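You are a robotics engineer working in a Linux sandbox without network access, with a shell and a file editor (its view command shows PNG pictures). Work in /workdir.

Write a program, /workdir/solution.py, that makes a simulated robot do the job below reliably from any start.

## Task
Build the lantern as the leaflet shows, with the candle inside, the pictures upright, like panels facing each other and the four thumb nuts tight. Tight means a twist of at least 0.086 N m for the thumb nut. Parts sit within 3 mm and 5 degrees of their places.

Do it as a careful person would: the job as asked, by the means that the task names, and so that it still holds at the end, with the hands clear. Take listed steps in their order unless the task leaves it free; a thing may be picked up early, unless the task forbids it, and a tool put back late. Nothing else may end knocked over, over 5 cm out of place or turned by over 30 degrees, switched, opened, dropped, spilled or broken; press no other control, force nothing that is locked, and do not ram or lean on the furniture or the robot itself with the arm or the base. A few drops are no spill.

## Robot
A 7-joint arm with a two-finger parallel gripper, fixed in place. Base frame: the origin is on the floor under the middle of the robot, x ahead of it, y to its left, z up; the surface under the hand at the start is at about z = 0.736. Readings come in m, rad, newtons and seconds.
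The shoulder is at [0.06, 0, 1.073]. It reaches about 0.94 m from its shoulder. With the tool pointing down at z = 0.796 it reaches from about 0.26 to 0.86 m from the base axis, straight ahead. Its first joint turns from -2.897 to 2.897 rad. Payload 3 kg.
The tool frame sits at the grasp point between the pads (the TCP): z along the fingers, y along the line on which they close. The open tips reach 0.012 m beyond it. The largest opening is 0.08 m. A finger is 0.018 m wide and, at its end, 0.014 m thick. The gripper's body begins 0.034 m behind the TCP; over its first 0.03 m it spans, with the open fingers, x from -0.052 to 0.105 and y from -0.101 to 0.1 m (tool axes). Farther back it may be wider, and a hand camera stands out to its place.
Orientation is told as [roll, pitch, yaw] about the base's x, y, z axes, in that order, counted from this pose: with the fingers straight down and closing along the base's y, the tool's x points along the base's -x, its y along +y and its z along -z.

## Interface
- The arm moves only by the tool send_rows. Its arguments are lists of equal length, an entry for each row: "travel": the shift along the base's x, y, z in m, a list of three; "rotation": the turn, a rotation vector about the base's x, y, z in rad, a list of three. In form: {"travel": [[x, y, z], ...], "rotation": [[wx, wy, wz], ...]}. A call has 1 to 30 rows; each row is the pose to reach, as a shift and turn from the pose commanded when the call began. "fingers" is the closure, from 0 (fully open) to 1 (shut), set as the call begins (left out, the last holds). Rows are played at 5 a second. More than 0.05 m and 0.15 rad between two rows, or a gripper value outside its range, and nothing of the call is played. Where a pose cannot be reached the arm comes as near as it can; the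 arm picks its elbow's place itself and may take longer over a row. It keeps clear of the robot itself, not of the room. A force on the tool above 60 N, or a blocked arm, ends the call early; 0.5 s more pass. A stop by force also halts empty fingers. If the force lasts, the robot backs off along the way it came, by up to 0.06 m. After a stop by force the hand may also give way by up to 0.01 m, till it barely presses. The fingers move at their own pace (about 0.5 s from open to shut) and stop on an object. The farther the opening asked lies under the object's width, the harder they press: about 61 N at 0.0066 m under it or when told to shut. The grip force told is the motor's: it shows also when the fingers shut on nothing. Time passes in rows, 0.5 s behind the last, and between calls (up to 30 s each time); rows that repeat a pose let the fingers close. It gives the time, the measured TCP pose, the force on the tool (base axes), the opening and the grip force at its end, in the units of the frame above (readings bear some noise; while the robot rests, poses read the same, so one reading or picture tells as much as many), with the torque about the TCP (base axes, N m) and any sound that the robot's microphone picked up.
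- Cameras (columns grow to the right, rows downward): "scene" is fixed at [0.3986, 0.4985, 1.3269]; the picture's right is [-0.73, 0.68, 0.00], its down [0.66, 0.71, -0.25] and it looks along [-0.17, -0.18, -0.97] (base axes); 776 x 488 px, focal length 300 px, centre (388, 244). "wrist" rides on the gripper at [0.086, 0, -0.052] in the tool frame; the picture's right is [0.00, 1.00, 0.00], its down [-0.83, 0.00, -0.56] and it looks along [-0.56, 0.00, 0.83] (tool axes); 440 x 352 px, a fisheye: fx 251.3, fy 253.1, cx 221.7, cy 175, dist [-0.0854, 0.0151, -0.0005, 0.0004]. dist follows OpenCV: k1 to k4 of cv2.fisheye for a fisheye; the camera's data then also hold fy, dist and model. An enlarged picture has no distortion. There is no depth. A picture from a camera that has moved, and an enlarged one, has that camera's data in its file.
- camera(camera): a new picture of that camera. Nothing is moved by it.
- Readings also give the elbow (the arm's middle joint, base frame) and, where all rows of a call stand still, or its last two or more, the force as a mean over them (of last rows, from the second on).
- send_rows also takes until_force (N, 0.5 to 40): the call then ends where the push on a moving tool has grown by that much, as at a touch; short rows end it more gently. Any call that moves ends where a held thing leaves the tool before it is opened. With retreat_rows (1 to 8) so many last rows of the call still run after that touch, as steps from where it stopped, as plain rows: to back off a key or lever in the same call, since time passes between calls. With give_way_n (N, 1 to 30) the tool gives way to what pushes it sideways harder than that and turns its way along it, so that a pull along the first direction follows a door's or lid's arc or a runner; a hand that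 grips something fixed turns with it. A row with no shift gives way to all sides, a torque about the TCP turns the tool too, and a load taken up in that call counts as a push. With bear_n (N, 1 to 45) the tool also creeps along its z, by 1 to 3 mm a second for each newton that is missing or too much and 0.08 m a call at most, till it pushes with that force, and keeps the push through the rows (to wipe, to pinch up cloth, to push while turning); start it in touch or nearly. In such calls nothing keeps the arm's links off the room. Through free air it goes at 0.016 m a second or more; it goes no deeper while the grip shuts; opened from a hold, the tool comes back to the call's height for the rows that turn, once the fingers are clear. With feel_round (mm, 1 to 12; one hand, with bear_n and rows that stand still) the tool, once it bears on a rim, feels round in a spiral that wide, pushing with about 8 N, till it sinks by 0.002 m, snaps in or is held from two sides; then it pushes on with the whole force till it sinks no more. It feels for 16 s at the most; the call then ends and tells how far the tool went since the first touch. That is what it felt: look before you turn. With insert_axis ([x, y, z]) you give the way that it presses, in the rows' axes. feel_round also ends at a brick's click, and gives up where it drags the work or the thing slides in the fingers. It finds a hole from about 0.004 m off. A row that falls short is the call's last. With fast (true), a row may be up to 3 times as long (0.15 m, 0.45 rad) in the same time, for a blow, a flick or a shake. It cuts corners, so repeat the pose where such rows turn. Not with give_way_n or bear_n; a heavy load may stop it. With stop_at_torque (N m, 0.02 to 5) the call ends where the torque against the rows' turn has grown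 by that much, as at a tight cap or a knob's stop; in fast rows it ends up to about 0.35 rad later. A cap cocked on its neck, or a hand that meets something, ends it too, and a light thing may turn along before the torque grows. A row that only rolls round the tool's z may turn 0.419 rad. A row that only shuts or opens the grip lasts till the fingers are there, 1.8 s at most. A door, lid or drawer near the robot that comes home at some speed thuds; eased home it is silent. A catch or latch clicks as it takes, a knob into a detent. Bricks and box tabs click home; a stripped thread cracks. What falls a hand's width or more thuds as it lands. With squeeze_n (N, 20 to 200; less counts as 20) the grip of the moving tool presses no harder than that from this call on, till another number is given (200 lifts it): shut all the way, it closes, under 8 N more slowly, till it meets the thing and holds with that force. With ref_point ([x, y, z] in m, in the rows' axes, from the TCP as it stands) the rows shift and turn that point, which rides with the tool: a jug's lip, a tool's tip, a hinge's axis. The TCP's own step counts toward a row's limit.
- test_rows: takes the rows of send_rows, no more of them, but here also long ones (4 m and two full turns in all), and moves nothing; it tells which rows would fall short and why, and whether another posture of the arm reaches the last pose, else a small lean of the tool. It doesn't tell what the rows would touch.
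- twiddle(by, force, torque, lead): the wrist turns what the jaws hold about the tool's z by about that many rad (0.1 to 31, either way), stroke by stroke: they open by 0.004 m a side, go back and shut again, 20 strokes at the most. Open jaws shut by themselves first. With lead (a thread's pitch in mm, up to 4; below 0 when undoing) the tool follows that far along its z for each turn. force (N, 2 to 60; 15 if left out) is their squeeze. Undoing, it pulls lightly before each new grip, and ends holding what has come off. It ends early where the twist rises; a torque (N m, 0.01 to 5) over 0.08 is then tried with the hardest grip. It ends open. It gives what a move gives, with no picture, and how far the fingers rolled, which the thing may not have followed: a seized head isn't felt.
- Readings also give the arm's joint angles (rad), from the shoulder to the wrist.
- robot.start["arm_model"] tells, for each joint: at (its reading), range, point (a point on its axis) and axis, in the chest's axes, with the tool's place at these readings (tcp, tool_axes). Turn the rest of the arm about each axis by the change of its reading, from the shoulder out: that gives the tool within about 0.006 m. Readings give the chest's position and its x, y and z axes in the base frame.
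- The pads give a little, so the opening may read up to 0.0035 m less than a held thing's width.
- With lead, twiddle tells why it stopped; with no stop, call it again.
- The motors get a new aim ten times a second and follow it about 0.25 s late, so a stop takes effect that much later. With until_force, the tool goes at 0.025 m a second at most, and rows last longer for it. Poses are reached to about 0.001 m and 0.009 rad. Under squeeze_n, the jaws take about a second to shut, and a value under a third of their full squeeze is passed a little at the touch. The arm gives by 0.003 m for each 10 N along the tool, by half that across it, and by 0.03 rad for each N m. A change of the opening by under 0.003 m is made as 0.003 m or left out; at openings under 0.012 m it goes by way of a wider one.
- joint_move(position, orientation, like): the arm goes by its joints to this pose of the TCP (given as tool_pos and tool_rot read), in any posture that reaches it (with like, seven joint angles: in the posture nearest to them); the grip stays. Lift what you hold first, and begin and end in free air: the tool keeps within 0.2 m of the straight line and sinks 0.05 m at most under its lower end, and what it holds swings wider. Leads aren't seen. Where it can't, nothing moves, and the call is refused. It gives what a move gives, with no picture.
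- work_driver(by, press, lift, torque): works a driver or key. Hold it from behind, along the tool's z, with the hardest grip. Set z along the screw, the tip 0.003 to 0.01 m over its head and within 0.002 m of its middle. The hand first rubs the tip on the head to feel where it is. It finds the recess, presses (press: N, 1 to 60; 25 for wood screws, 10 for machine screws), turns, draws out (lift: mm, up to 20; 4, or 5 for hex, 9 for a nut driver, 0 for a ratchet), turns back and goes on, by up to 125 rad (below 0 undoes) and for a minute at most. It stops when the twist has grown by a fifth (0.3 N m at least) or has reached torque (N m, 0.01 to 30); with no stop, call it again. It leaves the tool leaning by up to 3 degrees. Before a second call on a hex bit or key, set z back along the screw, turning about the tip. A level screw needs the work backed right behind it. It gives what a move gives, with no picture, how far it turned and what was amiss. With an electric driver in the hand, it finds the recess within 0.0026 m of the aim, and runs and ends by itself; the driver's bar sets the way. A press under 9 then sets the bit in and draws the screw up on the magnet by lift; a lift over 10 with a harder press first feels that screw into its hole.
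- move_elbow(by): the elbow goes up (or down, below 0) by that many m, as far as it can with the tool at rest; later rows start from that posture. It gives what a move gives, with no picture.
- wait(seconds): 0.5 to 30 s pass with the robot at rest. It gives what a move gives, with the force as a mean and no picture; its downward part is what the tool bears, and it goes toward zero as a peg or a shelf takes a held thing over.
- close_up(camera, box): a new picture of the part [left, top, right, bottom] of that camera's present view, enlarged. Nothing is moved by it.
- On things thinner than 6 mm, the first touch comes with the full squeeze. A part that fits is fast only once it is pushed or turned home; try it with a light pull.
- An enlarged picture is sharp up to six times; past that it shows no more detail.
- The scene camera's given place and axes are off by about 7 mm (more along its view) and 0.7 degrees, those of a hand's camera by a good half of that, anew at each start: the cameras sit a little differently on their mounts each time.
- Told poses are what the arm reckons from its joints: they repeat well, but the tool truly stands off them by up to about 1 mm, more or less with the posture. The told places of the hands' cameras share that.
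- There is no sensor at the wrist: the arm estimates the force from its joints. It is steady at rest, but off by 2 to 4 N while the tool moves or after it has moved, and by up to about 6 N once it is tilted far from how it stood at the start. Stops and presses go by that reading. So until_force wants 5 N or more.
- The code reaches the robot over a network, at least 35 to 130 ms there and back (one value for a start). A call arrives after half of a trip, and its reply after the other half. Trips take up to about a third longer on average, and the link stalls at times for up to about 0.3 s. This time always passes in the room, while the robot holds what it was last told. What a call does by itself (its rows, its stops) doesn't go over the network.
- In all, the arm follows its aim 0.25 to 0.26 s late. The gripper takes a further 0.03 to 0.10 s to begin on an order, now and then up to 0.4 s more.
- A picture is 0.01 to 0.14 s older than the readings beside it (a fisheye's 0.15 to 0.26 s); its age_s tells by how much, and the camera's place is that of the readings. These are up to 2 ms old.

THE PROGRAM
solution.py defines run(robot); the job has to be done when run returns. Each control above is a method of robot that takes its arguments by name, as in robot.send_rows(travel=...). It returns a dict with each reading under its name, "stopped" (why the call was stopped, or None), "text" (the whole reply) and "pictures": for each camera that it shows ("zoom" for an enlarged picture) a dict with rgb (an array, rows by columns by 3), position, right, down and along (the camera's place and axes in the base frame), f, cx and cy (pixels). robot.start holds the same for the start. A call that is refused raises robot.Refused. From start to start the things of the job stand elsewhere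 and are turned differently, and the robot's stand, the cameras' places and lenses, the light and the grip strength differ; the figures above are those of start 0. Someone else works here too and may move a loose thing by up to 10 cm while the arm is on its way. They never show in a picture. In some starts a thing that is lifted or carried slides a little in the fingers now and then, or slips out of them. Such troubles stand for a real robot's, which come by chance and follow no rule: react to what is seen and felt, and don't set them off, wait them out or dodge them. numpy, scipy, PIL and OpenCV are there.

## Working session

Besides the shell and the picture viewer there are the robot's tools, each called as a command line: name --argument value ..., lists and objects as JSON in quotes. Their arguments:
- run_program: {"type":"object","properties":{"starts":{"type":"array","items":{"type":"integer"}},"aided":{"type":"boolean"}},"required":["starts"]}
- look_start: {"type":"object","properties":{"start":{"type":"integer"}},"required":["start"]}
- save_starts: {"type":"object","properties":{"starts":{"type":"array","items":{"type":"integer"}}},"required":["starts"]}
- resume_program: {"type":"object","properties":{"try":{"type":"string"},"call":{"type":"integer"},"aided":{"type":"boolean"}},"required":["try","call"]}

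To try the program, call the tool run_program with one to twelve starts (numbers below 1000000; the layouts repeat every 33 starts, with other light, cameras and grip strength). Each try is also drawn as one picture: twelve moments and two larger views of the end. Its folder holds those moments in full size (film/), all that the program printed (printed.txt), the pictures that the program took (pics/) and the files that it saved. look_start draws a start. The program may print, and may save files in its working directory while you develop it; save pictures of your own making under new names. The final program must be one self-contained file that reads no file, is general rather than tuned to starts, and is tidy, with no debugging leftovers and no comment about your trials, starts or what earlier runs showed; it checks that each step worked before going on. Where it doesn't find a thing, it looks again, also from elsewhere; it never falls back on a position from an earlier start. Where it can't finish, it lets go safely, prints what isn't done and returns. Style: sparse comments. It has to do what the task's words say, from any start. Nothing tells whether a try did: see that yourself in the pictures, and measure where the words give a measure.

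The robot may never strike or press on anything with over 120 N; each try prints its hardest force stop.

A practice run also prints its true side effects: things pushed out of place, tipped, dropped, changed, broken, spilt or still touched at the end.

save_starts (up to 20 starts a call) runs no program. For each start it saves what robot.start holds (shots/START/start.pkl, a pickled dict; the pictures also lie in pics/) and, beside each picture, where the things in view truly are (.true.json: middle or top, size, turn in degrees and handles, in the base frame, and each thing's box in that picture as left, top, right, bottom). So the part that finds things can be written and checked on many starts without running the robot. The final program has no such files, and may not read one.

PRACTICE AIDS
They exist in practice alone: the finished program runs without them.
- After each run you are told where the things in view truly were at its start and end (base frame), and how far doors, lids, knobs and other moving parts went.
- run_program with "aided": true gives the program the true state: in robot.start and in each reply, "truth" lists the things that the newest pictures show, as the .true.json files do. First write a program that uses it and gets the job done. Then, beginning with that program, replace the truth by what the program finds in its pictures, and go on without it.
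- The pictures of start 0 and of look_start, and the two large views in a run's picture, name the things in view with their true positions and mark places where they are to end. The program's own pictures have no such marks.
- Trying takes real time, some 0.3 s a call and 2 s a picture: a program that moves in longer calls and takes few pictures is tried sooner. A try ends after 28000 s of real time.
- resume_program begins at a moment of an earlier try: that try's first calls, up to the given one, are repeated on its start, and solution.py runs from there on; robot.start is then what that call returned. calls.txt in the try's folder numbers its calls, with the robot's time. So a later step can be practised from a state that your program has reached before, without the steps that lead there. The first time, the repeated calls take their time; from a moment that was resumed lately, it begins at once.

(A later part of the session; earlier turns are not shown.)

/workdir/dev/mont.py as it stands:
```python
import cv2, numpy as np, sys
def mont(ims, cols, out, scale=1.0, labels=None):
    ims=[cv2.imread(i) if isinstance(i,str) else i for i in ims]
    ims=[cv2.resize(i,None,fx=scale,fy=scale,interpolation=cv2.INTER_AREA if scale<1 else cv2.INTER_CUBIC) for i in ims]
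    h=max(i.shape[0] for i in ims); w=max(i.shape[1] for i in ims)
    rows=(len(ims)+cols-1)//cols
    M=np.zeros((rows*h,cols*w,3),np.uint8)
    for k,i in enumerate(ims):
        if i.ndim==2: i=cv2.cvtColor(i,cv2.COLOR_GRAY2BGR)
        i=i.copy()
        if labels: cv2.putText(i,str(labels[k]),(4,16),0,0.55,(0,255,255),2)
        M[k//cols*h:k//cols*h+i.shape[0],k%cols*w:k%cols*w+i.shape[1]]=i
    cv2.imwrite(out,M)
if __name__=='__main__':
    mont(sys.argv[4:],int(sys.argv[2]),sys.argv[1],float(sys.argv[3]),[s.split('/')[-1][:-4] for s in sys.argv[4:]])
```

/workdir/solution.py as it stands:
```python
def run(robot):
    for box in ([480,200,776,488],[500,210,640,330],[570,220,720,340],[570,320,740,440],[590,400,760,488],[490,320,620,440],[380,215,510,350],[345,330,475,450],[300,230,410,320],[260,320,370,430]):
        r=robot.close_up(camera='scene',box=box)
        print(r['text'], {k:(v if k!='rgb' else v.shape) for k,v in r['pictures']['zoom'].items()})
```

View /workdir/v/a.png

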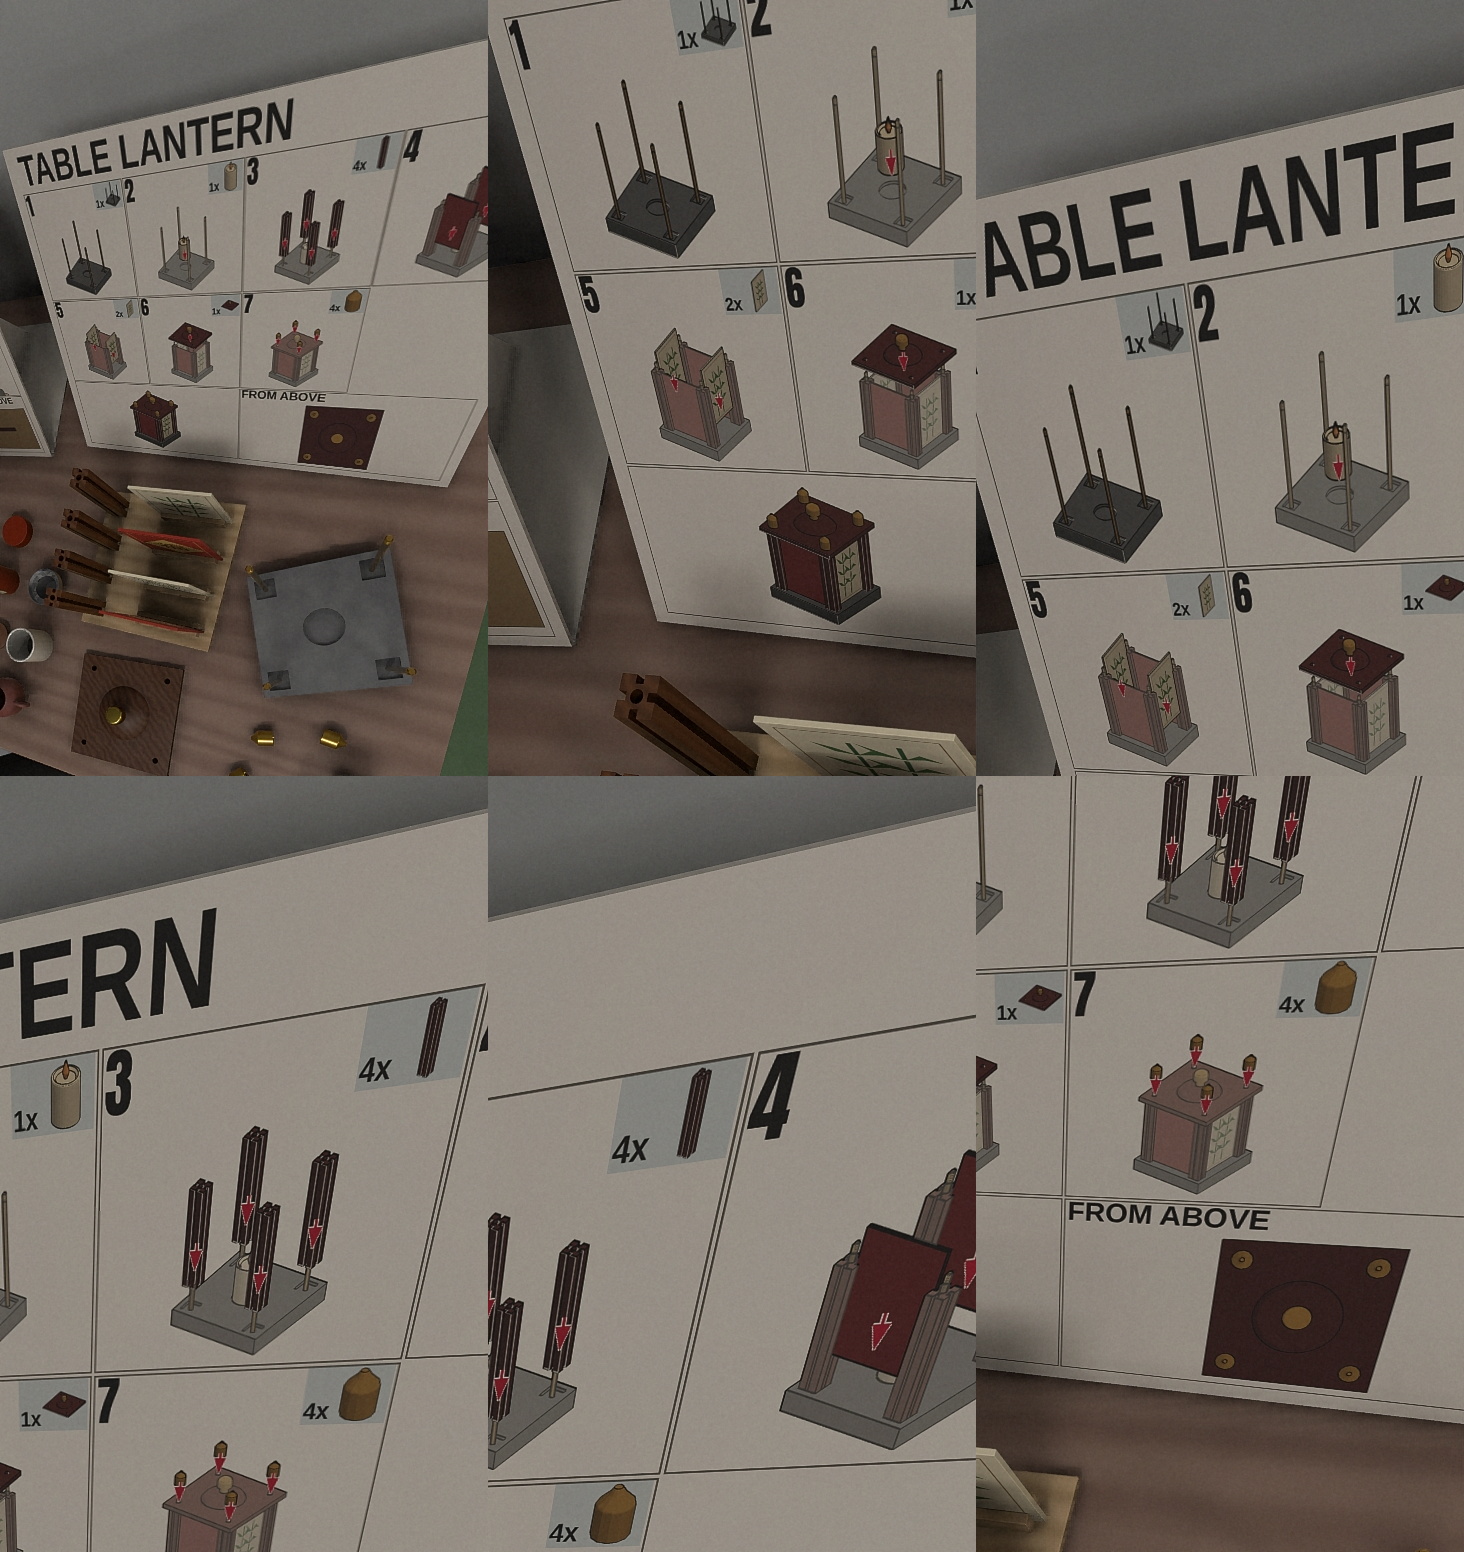

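View /workdir/v/b.png

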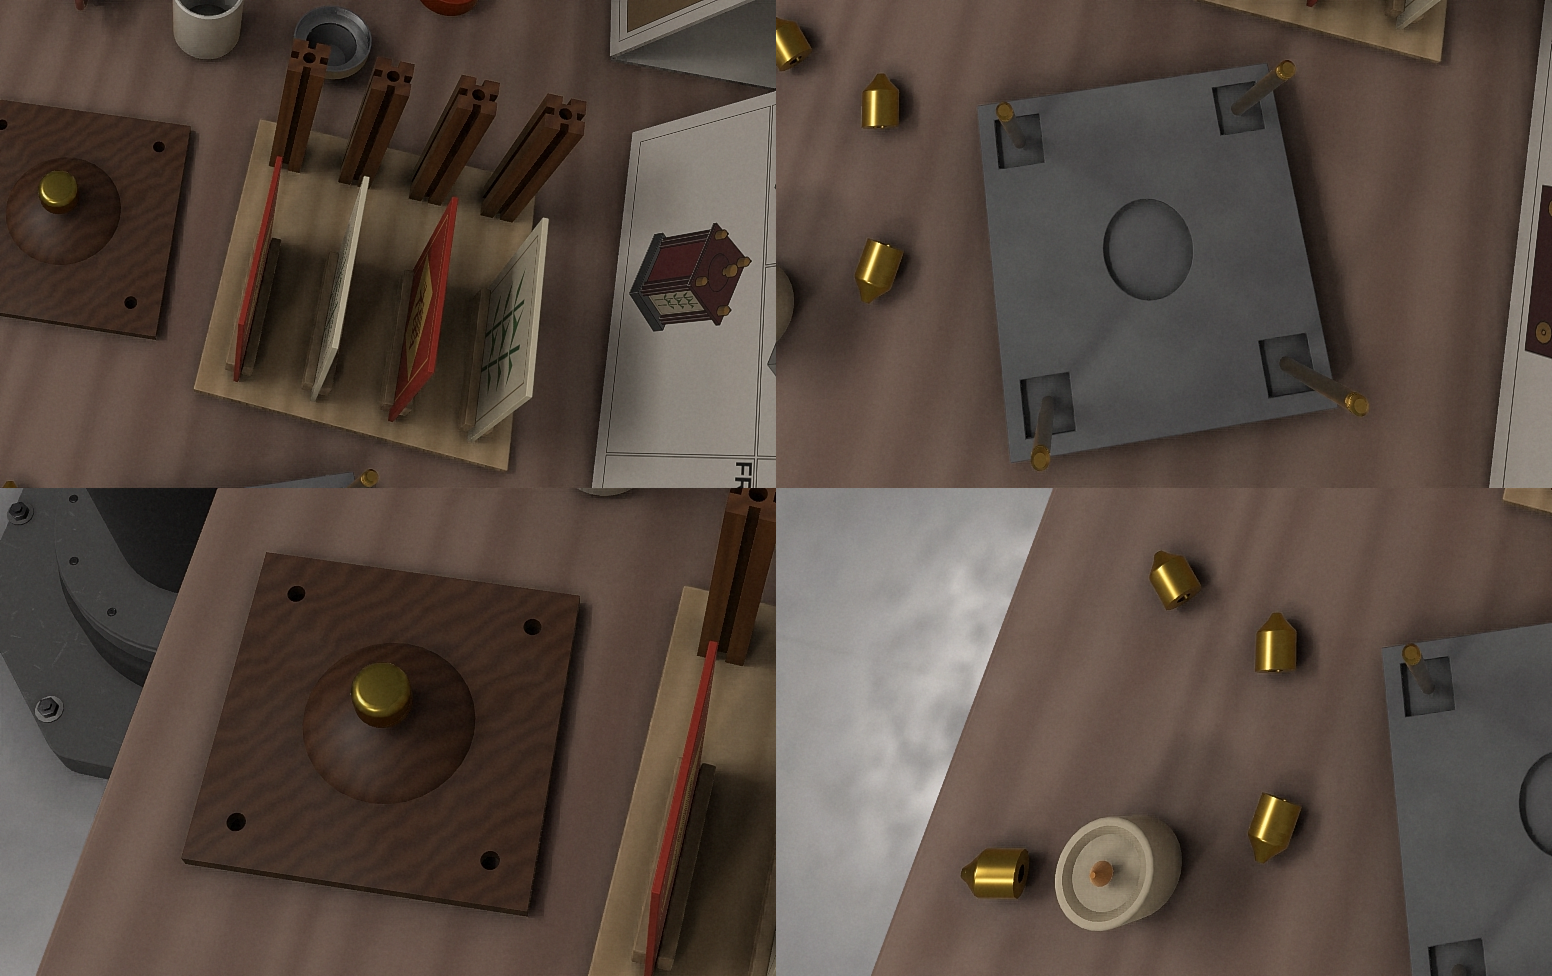

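```bash
cd /workdir; cat > dev/lib0.py <<'E'
import numpy as np, time, pickle, os
from scipy.spatial.transform import Rotation as Rot
R0=np.diag([-1.,1,-1])
def rz(a): return Rot.from_euler('z',a).as_matrix()
def ry(a): return Rot.from_euler('y',a).as_matrix()
def rx(a): return Rot.from_euler('x',a).as_matrix()
def down(yaw,pitch=0): return rz(yaw)@ry(pitch)@R0
class A:
    def __init__(s,robot):
        s.r=robot; s.upd(robot.start); s.cp=s.p.copy(); s.cR=s.R.copy(); s.log=[]
    def upd(s,o):
        s.o=o; s.p=np.array(o['tool_pos']); s.R=Rot.from_euler('xyz',o['tool_rot']).as_matrix()@R0
    def go(s,p,R=None,v=0.04,w=0.14,hold=0,**k):
        R=s.cR if R is None else R; p=np.array(p,float)
        while True:
            d=p-s.cp; rv=Rot.from_matrix(R@s.cR.T).as_rotvec()
            n=int(max(1,np.ceil(np.linalg.norm(d)/v),np.ceil(np.linalg.norm(rv)/w))); m=min(n,30-hold)
            fr=[(i+1)/n for i in range(m)]; fr+=[fr[-1]]*hold
            o=s.r.send_rows(travel=[(d*f).tolist() for f in fr],rotation=[(rv*f).tolist() for f in fr],**k)
            s.upd(o)
            if o['stopped']:
                print('STOP',o['stopped']); s.cp=s.p.copy(); s.cR=s.R.copy(); return o
            s.cp=s.cp+d*fr[-1]; s.cR=Rot.from_rotvec(rv*fr[-1]).as_matrix()@s.cR
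            if m==n: return o
    def pic(s,cam='wrist',box=None,tag=''):
        o=s.r.camera(camera=cam) if box is None else s.r.close_up(camera=cam,box=[int(b) for b in box])
        P=dict(list(o['pictures'].values())[0]); P.update(tp=s.p.copy(),tR=s.R.copy(),tag=tag,cam=cam,truth=o.get('truth'),q=s.o['joint angles'],grip=s.o['grip_width'],box=box)
        s.log.append(P); return P
    def save(s,n='log.pkl'): pickle.dump(s.log,open(n,'wb'))
def proj(P,X):
    X=np.atleast_2d(X)-P['position']; c=X@np.array([P['right'],P['down'],P['along']]).T
    if 'dist' in P:
        r=np.hypot(c[:,0],c[:,1])+1e-12; t=np.arctan2(r,c[:,2]); k=P['dist']
        td=t*(1+k[0]*t**2+k[1]*t**4+k[2]*t**6+k[3]*t**8); u=c[:,:2]*(td/r)[:,None]
    else: u=c[:,:2]/c[:,2:]
    return u*[P['f'],P.get('fy',P['f'])]+[P['cx'],P['cy']]
E
cat dev/lib0.py > solution.py; cat >> solution.py <<'E'
def run(robot):
    print(os.getcwd(), os.listdir('.'), os.path.exists('/workdir/dev'))
    print([x for x in dir(robot) if not x.startswith('_')])
    a=A(robot); T=robot.start['truth']; print(type(T), str(T)[:400])
    t=time.time()
    o=a.go(a.p+[0,0,0.1]); print(time.time()-t,o['text'],o.keys(),o['pictures'].keys())
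    o=a.go([0.33,-0.4,1.12],down(-0.9,0.3)); print(time.time()-t,o['text'])
    o=robot.camera(camera='wrist'); print(time.time()-t,o['text'],o.keys(),{k:v for k,v in o['pictures']['wrist'].items() if k!='rgb'})
    for box in ([0,0,440,352],[110,88,330,264],[0,0,110,88],[180,140,250,200],[300,100,320,200]):
      try:
        o=robot.close_up(camera='wrist',box=box); print(time.time()-t,o['text'],o.keys(),{k:(v if k!='rgb' else v.shape) for k,v in o['pictures']['zoom'].items()})
      except robot.Refused as e: print('ref',e)
    o=robot.test_rows(travel=[[0.1,0,0],[0.6,0,0]],rotation=[[0,0,0],[0,0,0]]); print(time.time()-t,o)
    o=a.go(a.cp,fingers=1.0); print(o['text']); a.pic(); a.pic(box=[170,250,270,330])
    o=a.go(a.cp,fingers=0.5); print(o['text']); a.pic()
    o=robot.wait(seconds=10); print(time.time()-t,o['text'])
E
```

```text
(no output)
```

run_program --starts '[4]' --aided true

```text
start 4: the program ran to its end; ended at 16 s after 15 calls; force stops 0; side effects: none; picture: runs/006_start4/film.png
truly, at the start (base frame, m): lantern base middle [0.428, -0.64, 0.825], turned 104.0 degrees; battery candle middle [0.252, -0.683, 0.777], turned 133.0 degrees; lantern roof middle [0.297, -0.417, 0.767], turned -93.0 degrees; grooved post middle [0.433, -0.365, 0.815], turned -98.0 degrees; red lantern panel middle [0.417, -0.467, 0.812], turned -98.0 degrees; grooved post middle [0.478, -0.371, 0.815], turned -98.0 degrees; cream lantern panel middle [0.462, -0.473, 0.812], turned -98.0 degrees; grooved post middle [0.522, -0.378, 0.815], turned -98.0 degrees; red lantern panel middle [0.506, -0.479, 0.812], turned -98.0 degrees; grooved post middle [0.567, -0.384, 0.815], turned -98.0 degrees; cream lantern panel middle [0.551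, -0.486, 0.812], turned -98.0 degrees; thumb nut middle [0.306, -0.663, 0.753], turned -102.0 degrees; thumb nut middle [0.242, -0.568, 0.753], turned 132.0 degrees; thumb nut middle [0.195, -0.691, 0.753], turned -175.0 degrees; thumb nut middle [0.295, -0.591, 0.753], turned 99.0 degrees; tea caddy middle [0.465, -0.206, 0.772], turned -96.0 degrees
truly, at the end (base frame, m): lantern base middle [0.428, -0.64, 0.825], turned 104.0 degrees; battery candle middle [0.252, -0.683, 0.777], turned 133.0 degrees; lantern roof middle [0.297, -0.417, 0.767], turned -93.0 degrees; grooved post middle [0.433, -0.365, 0.815], turned -98.0 degrees; red lantern panel middle [0.417, -0.467, 0.812], turned -98.0 degrees; grooved post middle [0.478, -0.371, 0.815], turned -98.0 degrees; cream lantern panel middle [0.462, -0.473, 0.812], turned -98.0 degrees; grooved post middle [0.522, -0.378, 0.815], turned -98.0 degrees; red lantern panel middle [0.506, -0.479, 0.812], turned -98.0 degrees; grooved post middle [0.567, -0.384, 0.815], turned -98.0 degrees; cream lantern panel middle [0.551, -0.486, 0.812], turned -98.0 degrees; thumb nut middle [0.306, -0.663, 0.753], turned -102.0 degrees; thumb nut middle [0.242, -0.568, 0.753], turned 132.0 degrees; thumb nut middle [0.195, -0.691, 0.753], turned -175.0 degrees; thumb nut middle [0.295, -0.591, 0.753], turned 99.0 degrees; small pitcher middle [0.373, -0.274, 0.772], turned -96.0 degrees
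': [0.506, -0.479, 0.812], 'size': [0.09, 0.003, 0.12], 'yaw': -98.0, 'tilt': 2, 'foot_top_z': [0.752, 0.872]}, {'name': 'grooved post', 'centre': [0.567, -0.384, 0.815], 'size': [0.02, 0.02, 0.125], 'yaw': -98.0, 'tilt': 0, 'foot_top_z': [0.752, 0.877]}, {'name': 'cream lantern panel', 'centre': [0.551, -0.486, 0.812], 'size': [0.09, 0.003, 0.12], 'yaw': -98.0, 'tilt': 2, 'foot_top_z': [0.752, 0.872]}, {'name': 'thumb nut', 'centre': [0.306, -0.663, 0.753], 'size': [0.018, 0.018, 0.024], 'yaw': -102.0, 'tilt': 90, 'foot_top_z': [0.744, 0.762]}, {'name': 'thumb nut', 'centre': [0.242, -0.568, 0.753], 'size': [0.018, 0.018, 0.024], 'yaw': 132.0, 'tilt': 90, 'foot_top_z': [0.744, 0.762]}, {'name': 'thumb nut', 'centre': [0.195, -0.691, 0.753], 'size': [0.018, 0.018, 0.024], 'yaw': -175.0, 'tilt': 90, 'foot_top_z': [0.744, 0.762]}, {'name': 'thumb nut', 'centre': [0.295, -0.591, 0.753], 'size': [0.018, 0.018, 0.024], 'yaw': 99.0, 'tilt': 90, 'foot_top_z': [0.744, 0.762]}, {'name': 'small pitcher', 'centre': [0.373, -0.274, 0.772], 'size': [0.047, 0.046, 0.055], 'yaw': -96.0, 'tilt': 0, 'foot_top_z': [0.744, 0.799]}], 'pictures': {}}
time: 4.6
tool_pos: [0.3297, -0.3997, 1.12]
tool_rot: [0.0, 0.297, -0.899]
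contact_force: [1.5, 0.4, 0.3]
mean force: [1.52, 0.32, 0.42]
ft_torque: [0.12, 0.32, -0.22]
grip_width: 0.0
finger_force: 39.9
joint angles: [-0.447, -0.049, -0.511, 1.95, -0.04, 1.532, -0.047]
elbow: [0.093, -0.061, 1.3921]
joints allow a turn about the tool's z of: [2.094, -3.491]
chest position: [0.0, -0.0001, 1.073]
chest axes: [[1.0, 0.0, 0.0], [0.0, 1.0, 0.0], [0.0, 0.0, 1.0]]
time: 5.7
tool_pos: [0.3297, -0.3997, 1.1201]
tool_rot: [0.0, 0.297, -0.899]
contact_force: [1.6, 0.3, 0.5]
mean force: [1.51, 0.3, 0.38]
ft_torque: [0.11, 0.34, -0.16]
grip_width: 0.0401
finger_force: 0.1
joint angles: [-0.447, -0.049, -0.511, 1.95, -0.04, 1.532, -0.047]
elbow: [0.093, -0.061, 1.3921]
joints allow a turn about the tool's z of: [2.094, -3.491]
chest position: [0.0, -0.0001, 1.073]
chest axes: [[1.0, 0.0, 0.0], [0.0, 1.0, 0.0], [0.0, 0.0, 1.0]]
12.88712739944458 time: 16.3
tool_pos: [0.3297, -0.3997, 1.1201]
tool_rot: [0.0, 0.297, -0.899]
contact_force: [1.6, 0.4, 0.4]
mean force: [1.54, 0.34, 0.35]
ft_torque: [0.12, 0.33, -0.2]
grip_width: 0.0401
finger_force: 0.0
joint angles: [-0.447, -0.049, -0.511, 1.95, -0.04, 1.532, -0.047]
elbow: [0.093, -0.061, 1.3921]
chest position: [0.0, -0.0001, 1.073]
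chest axes: [[1.0, 0.0, 0.0], [0.0, 1.0, 0.0], [0.0, 0.0, 1.0]]
```

```bash
cd /workdir/runs/006_start4; cut -c1-620 printed.txt | head -42; cat calls.txt | cut -c1-200 | head -5; ls . pics; python3 /workdir/dev/mont.py /workdir/v/a.png 4 1 pics/*wrist.png pics/*zoom.png
```

```text
/workdir/runs/006_start4 ['.link', 'solution.py', 'printed.txt', 'pics'] True
['Refused', 'start']
<class 'list'> [{'name': 'lantern base', 'centre': [0.428, -0.64, 0.825], 'size': [0.14, 0.14, 0.162], 'yaw': 104.0, 'tilt': 0, 'foot_top_z': [0.744, 0.906]}, {'name': 'battery candle', 'centre': [0.252, -0.683, 0.777], 'size': [0.038, 0.038, 0.066], 'yaw': 133.0, 'tilt': 0, 'foot_top_z': [0.744, 0.81]}, {'name': 'lantern roof', 'centre': [0.297, -0.417, 0.767], 'size': [0.14, 0.14, 0.045], 'yaw': -93.0, 'tilt':
0.6943323612213135 time: 1.1
tool_pos: [0.3811, -0.1822, 1.1096]
tool_rot: [0.0, -0.002, 0.0]
contact_force: [-0.5, -0.3, -0.3]
ft_torque: [0.24, -0.05, -0.23]
grip_width: 0.0799
finger_force: 0.1
joint angles: [-0.204, -0.611, -0.271, 2.532, -0.166, 1.206, -0.368]
elbow: [-0.058, 0.0021, 1.377]
joints allow a turn about the tool's z of: [3.665, -4.189]
chest position: [0.0001, -0.0001, 1.073]
chest axes: [[1.0, 0.0, -0.0001], [0.0, 1.0, 0.0], [0.0001, 0.0, 1.0]] dict_keys(['stopped', 'text', 'time', 'tool_pos', 'tool_rot', 'contact_force', 'ft_torque', 'grip_width', 'finger_force', 'joint angles', 'elbow', "joints allow a turn about the tool's z of", 'chest position', 'chest axes', 'truth', 'pictures']) dict_keys([])
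1.720813274383545 time: 3.1
tool_pos: [0.3297, -0.4008, 1.12]
tool_rot: [0.0, 0.299, -0.9]
contact_force: [0.4, 1.9, 0.0]
ft_torque: [-0.1, 0.16, -0.19]
grip_width: 0.0799
finger_force: 0.0
joint angles: [-0.447, -0.047, -0.513, 1.946, -0.038, 1.534, -0.049]
elbow: [0.0942, -0.0609, 1.3922]
joints allow a turn about the tool's z of: [2.094, -3.491]
chest position: [0.0, -0.0001, 1.073]
chest axes: [[1.0, 0.0, 0.0], [0.0, 1.0, 0.0], [0.0, 0.0, 1.0]]
2.6410303115844727 taken dict_keys(['stopped', 'text', 'taken', 'truth', 'pictures']) {'position': array([ 0.2877, -0.3483,  1.1955]), 'right': array([ 0.7841,  0.6206, -0.001 ]), 'down': array([ 0.5933, -0.7492,  0.2943]), 'along': array([ 0.1819, -0.2314, -0.9557]), 'f': 251.3, 'cx': 221.7, 'cy': 175.0, 'fy': 253.1, 'dist': array([-0.0854,  0.0151, -0.0005,  0.0004]), 'model': 'fisheye', 'age_s': 0.168}
3.2214794158935547 0.41 times; it has an f, cx and cy of its own dict_keys(['stopped', 'text', '0.41 times; it has an f, cx and cy of its own', 'truth', 'pictures']) {'position': array([ 0.2878, -0.3482,  1.1954]), 'right': array([ 0.7836,  0.6212, -0.0013]), 'down': array([ 0.5939, -0.7487,  0.2945]), 'along': array([ 0.1819, -0.2316, -0.9557]), 'f': 102.6, 'cx': 219.8, 'cy': 219.8, 'age_s': 0.184, 'rgb': (440, 440, 3)}
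3.8129241466522217 1.73 times; it has an f, cx and cy of its own dict_keys(['stopped', 'text', '1.73 times; it has an f, cx and cy of its own', 'truth', 'pictures']) {'position': array([ 0.2878, -0.348 ,  1.1954]), 'right': array([ 0.7831,  0.6218, -0.0016]), 'down': array([ 0.5945, -0.7481,  0.2948]), 'along': array([ 0.1821, -0.2319, -0.9556]), 'f': 433.6, 'cx': 223.9, 'cy': 217.5, 'age_s': 0.178, 'rgb': (440, 440, 3)}
4.309618949890137 1.00 times; it has an f, cx and cy of its own dict_keys(['stopped', 'text', '1.00 times; it has an f, cx and cy of its own', 'truth', 'pictures']) {'position': array([ 0.2879, -0.3479,  1.1954]), 'right': array([ 0.7828,  0.6222, -0.0018]), 'down': array([ 0.5949, -0.7477,  0.2951]), 'along': array([ 0.1823, -0.2321, -0.9555]), 'f': 252.0, 'cx': 540.2, 'cy': 540.2, 'age_s': 0.172, 'rgb': (440, 440, 3)}
4.798704624176025 6.19 times; it has an f, cx and cy of its own dict_keys(['stopped', 'text', '6.19 times; it has an f, cx and cy of its own', 'truth', 'pictures']) {'position': array([ 0.2879, -0.3478,  1.1954]), 'right': array([ 0.783 ,  0.6219, -0.0018]), 'down': array([ 0.5946, -0.7479,  0.295 ]), 'along': array([ 0.1821, -0.2321, -0.9556]), 'f': 1554.9, 'cx': 262.8, 'cy': 251.1, 'age_s': 0.178, 'rgb': (440, 440, 3)}
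5.357542276382446 4.01 times; it has an f, cx and cy of its own dict_keys(['stopped', 'text', '4.01 times; it has an f, cx and cy of its own', 'truth', 'pictures']) {'position': array([ 0.2879, -0.3473,  1.1952]), 'right': array([ 0.7836,  0.6213, -0.0012]), 'down': array([ 0.594 , -0.7486,  0.2943]), 'along': array([ 0.1819, -0.2314, -0.9557]), 'f': 1007.7, 'cx': -164.5, 'cy': 332.8, 'age_s': 0.172, 'rgb': (440, 440, 3)}
5.624088525772095 {'stopped': None, 'text': 'would fall short: row 2 (row 2: the arm is stretched; short by 0.305 m and 0.0 rad; no clear posture reaches the last pose from here)', 'would fall short': 'row 2 (row 2: the arm is stretched; short by 0.305 m and 0.0 rad; no clear posture reaches the last pose from here)', 'truth': [{'name': 'lantern base', 'centre': [0.428, -0.64, 0.825], 'size': [0.14, 0.14, 0.162], 'yaw': 104.0, 'tilt': 0, 'foot_top_z': [0.744, 0.906]}, {'name': 'battery candle', 'centre': [0.252, -0.683, 0.777], 'size': [0.038, 0.038, 0.066], 'yaw': 133.0, 'tilt': 0, 'foot_top_z': [0.744, 0.81]}, 
time: 4.6
tool_pos: [0.3297, -0.3997, 1.12]
tool_rot: [0.0, 0.297, -0.899]
contact_force: [1.5, 0.4, 0.3]
mean force: [1.52, 0.32, 0.42]
ft_torque: [0.12, 0.32, -0.22]
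grip_width: 0.0
finger_force: 39.9
1 1.1 s send_rows
2 3.1 s send_rows
3 3.1 s camera
4 3.2 s close_up
5 3.3 s close_up
.:
calls.txt
film
film.png
pics
printed.txt
solution.py

pics:
000_scene.json
000_scene.png
000_wrist.json
000_wrist.png
003_wrist.json
003_wrist.png
004_zoom.json
004_zoom.png
005_zoom.json
005_zoom.png
006_zoom.json
006_zoom.png
007_zoom.json
007_zoom.png
008_zoom.json
008_zoom.png
011_wrist.json
011_wrist.png
012_zoom.json
012_zoom.png
015_wrist.json
015_wrist.png
```

View /workdir/v/a.png

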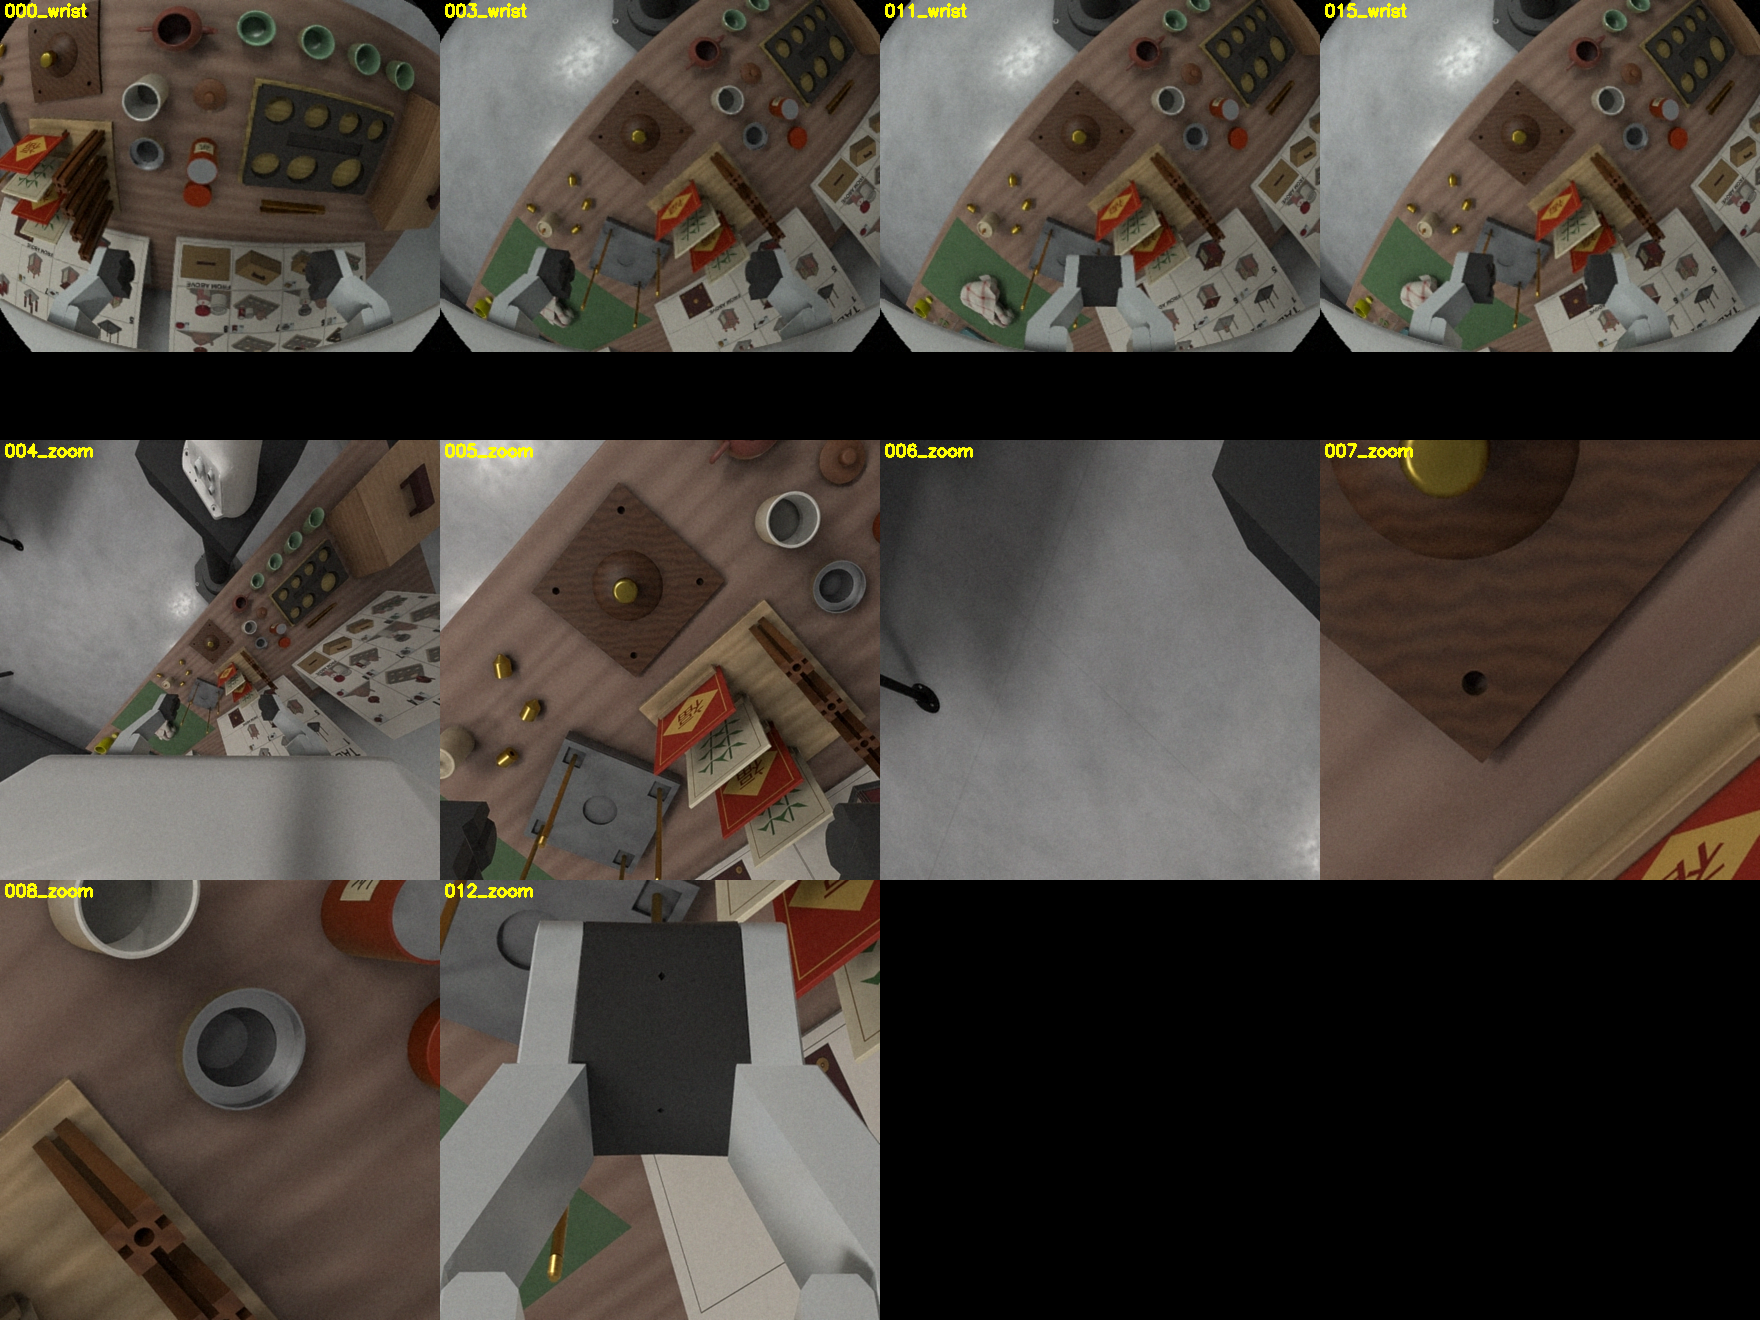

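```bash
cd /workdir; python3 - <<'E'
import pickle,numpy as np,sys
sys.path.insert(0,'dev')
from lib0 import *
for i in range(0,36,4):
    s=pickle.load(open(f'shots/{i}/start.pkl','rb')); p=s['pictures']['wrist']; m=s['arm_model']
    R=np.array(m['tool_axes']).T; t=np.array(m['tcp'])+[0,0,1.073]
    print(i,p['f'],p['fy'],p['cx'],p['cy'],p['dist'],(R.T@(p['position']-t)).round(4),(R.T@p['along']).round(4),(R.T@p['right']).round(4))
E
cat dev/lib0.py > solution.py; cat >> solution.py <<'E'
def run(robot):
    a=A(robot); S=robot.start['pictures']['scene']
    p=np.array([0.55,-0.25,1.25])
    a.go([0.5,0.2,1.2]); a.go(p)
    v=p-S['position']; az=np.arctan2(v[1],v[0])
    for R in (down(az-np.pi/2),down(az),down(az+np.pi/2),down(az+2.4)):
        o=a.go(p,R)
        print('target')
        for i in range(8):
            print(o['time'],((a.p-p)*1e3).round(1),(Rot.from_matrix(a.R@R.T).as_rotvec()*1e3).round(1),o['contact_force'],o['ft_torque'],o['joint angles'])
            o=robot.wait(seconds=0.5); a.upd(o)
        u=proj(S,p+[0,0,0.1])[0]; a.pic('scene',[u[0]-140,max(0,u[1]-88),u[0]+140,u[1]+88])
    for d in ([.0003,0,0],[.0003,0,0],[.0003,0,0],[0,.0005,0],[0,.0005,0],[0,-.0005,0],[-.001,0,0]):
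        o=a.go(a.cp+d,hold=5); print(((a.cp-p)*1e3).round(1),((a.p-p)*1e3).round(1),(Rot.from_matrix(a.R@R.T).as_rotvec()*1e3).round(1),o['contact_force'])
    a.go([0.55,-0.25,1.05],down(az-np.pi/2)); a.pic('scene')
    a.save()
E
```

```text
0 251.3 253.1 221.7 175.0 [-0.0854  0.0151 -0.0005  0.0004] [ 0.0861 -0.0002 -0.0526] [-5.620e-01 -6.000e-04  8.272e-01] [-9.e-04  1.e+00  1.e-04]
4 251.3 253.1 221.7 175.0 [-0.0854  0.0151 -0.0005  0.0004] [ 0.0863 -0.0005 -0.0527] [-5.611e-01 -8.000e-04  8.277e-01] [-1.2e-03  1.0e+00  3.0e-04]
8 251.3 253.1 221.7 175.0 [-0.0854  0.0151 -0.0005  0.0004] [ 0.0861 -0.0001 -0.0525] [-5.623e-01  1.000e-04  8.269e-01] [-3.e-04  1.e+00 -3.e-04]
12 251.3 253.1 221.7 175.0 [-0.0854  0.0151 -0.0005  0.0004] [ 0.0865 -0.0001 -0.0526] [-0.5626  0.001   0.8267] [ 7.e-04  1.e+00 -8.e-04]
16 251.3 253.1 221.7 175.0 [-0.0854  0.0151 -0.0005  0.0004] [ 0.0863 -0.0002 -0.0524] [-0.5631  0.      0.8265] [-5.e-04  1.e+00 -3.e-04]
20 251.3 253.1 221.7 175.0 [-0.0854  0.0151 -0.0005  0.0004] [ 0.0864  0.     -0.0525] [-5.615e-01 -7.000e-04  8.274e-01] [-6.e-04  1.e+00  5.e-04]
24 251.3 253.1 221.7 175.0 [-0.0854  0.0151 -0.0005  0.0004] [ 0.0861  0.0002 -0.0525] [-5.620e-01 -2.000e-04  8.272e-01] [9.e-04 1.e+00 9.e-04]
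28 251.3 253.1 221.7 175.0 [-0.0854  0.0151 -0.0005  0.0004] [ 0.086  -0.0001 -0.0525] [-0.5614 -0.0011  0.8275] [-1.e-03  1.e+00  6.e-04]
32 251.3 253.1 221.7 175.0 [-0.0854  0.0151 -0.0005  0.0004] [ 0.0861 -0.0001 -0.0525] [-5.616e-01 -8.000e-04  8.273e-01] [-2.e-04  1.e+00  8.e-04]
```

run_program --starts '[1]' --aided true

```text
start 1: the program ran to its end; ended at 68 s after 51 calls; force stops 0; side effects: none; picture: runs/007_start1/film.png
truly, at the start (base frame, m): lantern base middle [0.693, 0.226, 0.828], turned -50.0 degrees; battery candle middle [0.849, 0.251, 0.78], turned -99.0 degrees; lantern roof middle [0.487, 0.256, 0.769], turned -44.0 degrees; grooved post middle [0.508, 0.408, 0.817], turned -45.0 degrees; red lantern panel middle [0.579, 0.334, 0.815], turned -45.0 degrees; grooved post middle [0.54, 0.44, 0.817], turned -45.0 degrees; cream lantern panel middle [0.611, 0.365, 0.815], turned -45.0 degrees; grooved post middle [0.572, 0.471, 0.817], turned -45.0 degrees; red lantern panel middle [0.643, 0.397, 0.815], turned -45.0 degrees; grooved post middle [0.604, 0.503, 0.817], turned -45.0 degrees; cream lantern panel middle [0.675, 0.428, 0.815], turned -45.0 degrees; thumb nut middle [0.454, 0.371, 0.756], turned 118.0 degrees; thumb nut middle [0.79, 0.14, 0.756], turned 76.0 degrees; thumb nut middle [0.767, 0.088, 0.756], turned -133.0 degrees; thumb nut middle [0.557, 0.1, 0.756], turned 105.0 degrees; small pitcher middle [0.411, 0.413, 0.774], turned -44.0 degrees
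truly, at the end (base frame, m): lantern base middle [0.693, 0.226, 0.828], turned -50.0 degrees; battery candle middle [0.849, 0.251, 0.78], turned -99.0 degrees; lantern roof middle [0.487, 0.256, 0.769], turned -44.0 degrees; grooved post middle [0.508, 0.408, 0.817], turned -45.0 degrees; red lantern panel middle [0.579, 0.334, 0.815], turned -45.0 degrees; grooved post middle [0.54, 0.44, 0.817], turned -45.0 degrees; cream lantern panel middle [0.611, 0.365, 0.815], turned -45.0 degrees; grooved post middle [0.572, 0.471, 0.817], turned -45.0 degrees; red lantern panel middle [0.643, 0.397, 0.815], turned -45.0 degrees; grooved post middle [0.604, 0.503, 0.817], turned -45.0 degrees; cream lantern panel middle [0.675, 0.428, 0.815], turned -45.0 degrees; thumb nut middle [0.454, 0.371, 0.756], turned 118.0 degrees; thumb nut middle [0.557, 0.1, 0.756], turned 105.0 degrees
.1 0.3 0.2] [0.9 2.7 3. ] [-0.4, 1.1, -0.7] [-0.09, 0.04, 0.14] [0.26, -0.03, -0.717, 1.634, -0.019, 1.532, -2.494]
32.8 [0.2 0.3 0.2] [ 0.9  2.7 -1. ] [-0.4, 1.1, -0.7] [-0.07, 0.03, 0.14] [0.26, -0.03, -0.717, 1.634, -0.019, 1.532, -2.491]
34.0 [0.2 0.3 0.2] [ 0.9  2.7 -1. ] [-0.4, 1.1, -0.7] [-0.07, 0.03, 0.14] [0.26, -0.03, -0.717, 1.634, -0.019, 1.532, -2.491]
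35.1 [0.2 0.3 0.2] [ 0.9  2.7 -1. ] [-0.4, 1.1, -0.7] [-0.07, 0.03, 0.15] [0.26, -0.03, -0.717, 1.634, -0.019, 1.532, -2.491]
36.2 [0.2 0.3 0.2] [ 0.9  2.7 -1. ] [-0.4, 1.1, -0.7] [-0.09, 0.03, 0.14] [0.26, -0.03, -0.717, 1.634, -0.019, 1.532, -2.491]
37.3 [0.2 0.3 0.2] [ 0.9  2.7 -1. ] [-0.4, 1.2, -0.7] [-0.09, 0.03, 0.14] [0.26, -0.03, -0.717, 1.634, -0.019, 1.532, -2.491]
38.4 [0.2 0.3 0.2] [ 0.9  2.7 -1. ] [-0.4, 1.2, -0.7] [-0.08, 0.03, 0.13] [0.26, -0.03, -0.717, 1.634, -0.019, 1.532, -2.491]
39.5 [0.2 0.3 0.2] [ 0.9  2.7 -1. ] [-0.3, 1.2, -0.8] [-0.08, 0.02, 0.14] [0.26, -0.03, -0.717, 1.634, -0.019, 1.532, -2.491]
target
42.6 [-0.2  0.3  0.2] [0.  0.  0.8] [1.7, 0.7, -0.2] [-0.15, 0.17, -0.06] [0.257, -0.033, -0.712, 1.637, -0.023, 1.531, -3.32]
43.8 [-0.1  0.3  0.2] [ 0.   0.  -3.2] [1.7, 0.7, -0.2] [-0.14, 0.18, -0.06] [0.257, -0.031, -0.712, 1.637, -0.023, 1.531, -3.316]
44.9 [-0.1  0.3  0.3] [ 0.   0.  -3.2] [1.7, 0.7, -0.2] [-0.15, 0.17, -0.08] [0.257, -0.031, -0.712, 1.637, -0.023, 1.531, -3.316]
46.0 [-0.1  0.3  0.3] [ 0.   0.  -3.2] [1.6, 0.7, -0.2] [-0.16, 0.17, -0.08] [0.257, -0.031, -0.712, 1.637, -0.023, 1.531, -3.316]
47.1 [-0.1  0.3  0.2] [ 0.   0.  -3.2] [1.7, 0.7, -0.2] [-0.15, 0.17, -0.07] [0.257, -0.031, -0.712, 1.637, -0.023, 1.531, -3.316]
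48.2 [-0.1  0.3  0.2] [ 0.   0.  -3.2] [1.6, 0.7, -0.2] [-0.14, 0.16, -0.07] [0.257, -0.031, -0.712, 1.637, -0.023, 1.531, -3.316]
49.4 [-0.1  0.3  0.3] [ 0.   0.  -3.2] [1.7, 0.7, -0.2] [-0.15, 0.17, -0.08] [0.257, -0.031, -0.712, 1.637, -0.023, 1.531, -3.316]
50.5 [-0.1  0.3  0.3] [ 0.   0.  -3.2] [1.7, 0.7, -0.2] [-0.15, 0.17, -0.07] [0.257, -0.031, -0.712, 1.637, -0.023, 1.531, -3.316]
[0.3 0.  0. ] [-0.1  0.3  0.3] [ 0.   0.  -3.2] [1.7, 0.7, -0.2]
[0.6 0.  0. ] [ 0.3 -0.6  0.3] [ 0.   0.  -3.2] [0.7, 0.1, -0.9]
[0.9 0.  0. ] [ 1.1 -0.1  0.5] [ 0.   0.  -3.2] [0.4, 0.6, -0.9]
[0.9 0.5 0. ] [0.8 0.3 0.3] [ 0.   0.  -3.2] [2.1, 0.5, -2.0]
[0.9 1.  0. ] [0.5 1.1 0.2] [ 0.   0.  -3.2] [1.5, -0.2, -1.7]
[0.9 0.5 0. ] [0.9 0.3 0.2] [ 0.   0.  -3.2] [1.5, 0.0, -1.3]
[-0.1  0.5  0. ] [-0.3  0.7  0.3] [ 0.   0.  -3.2] [0.7, -0.6, -0.6]
```

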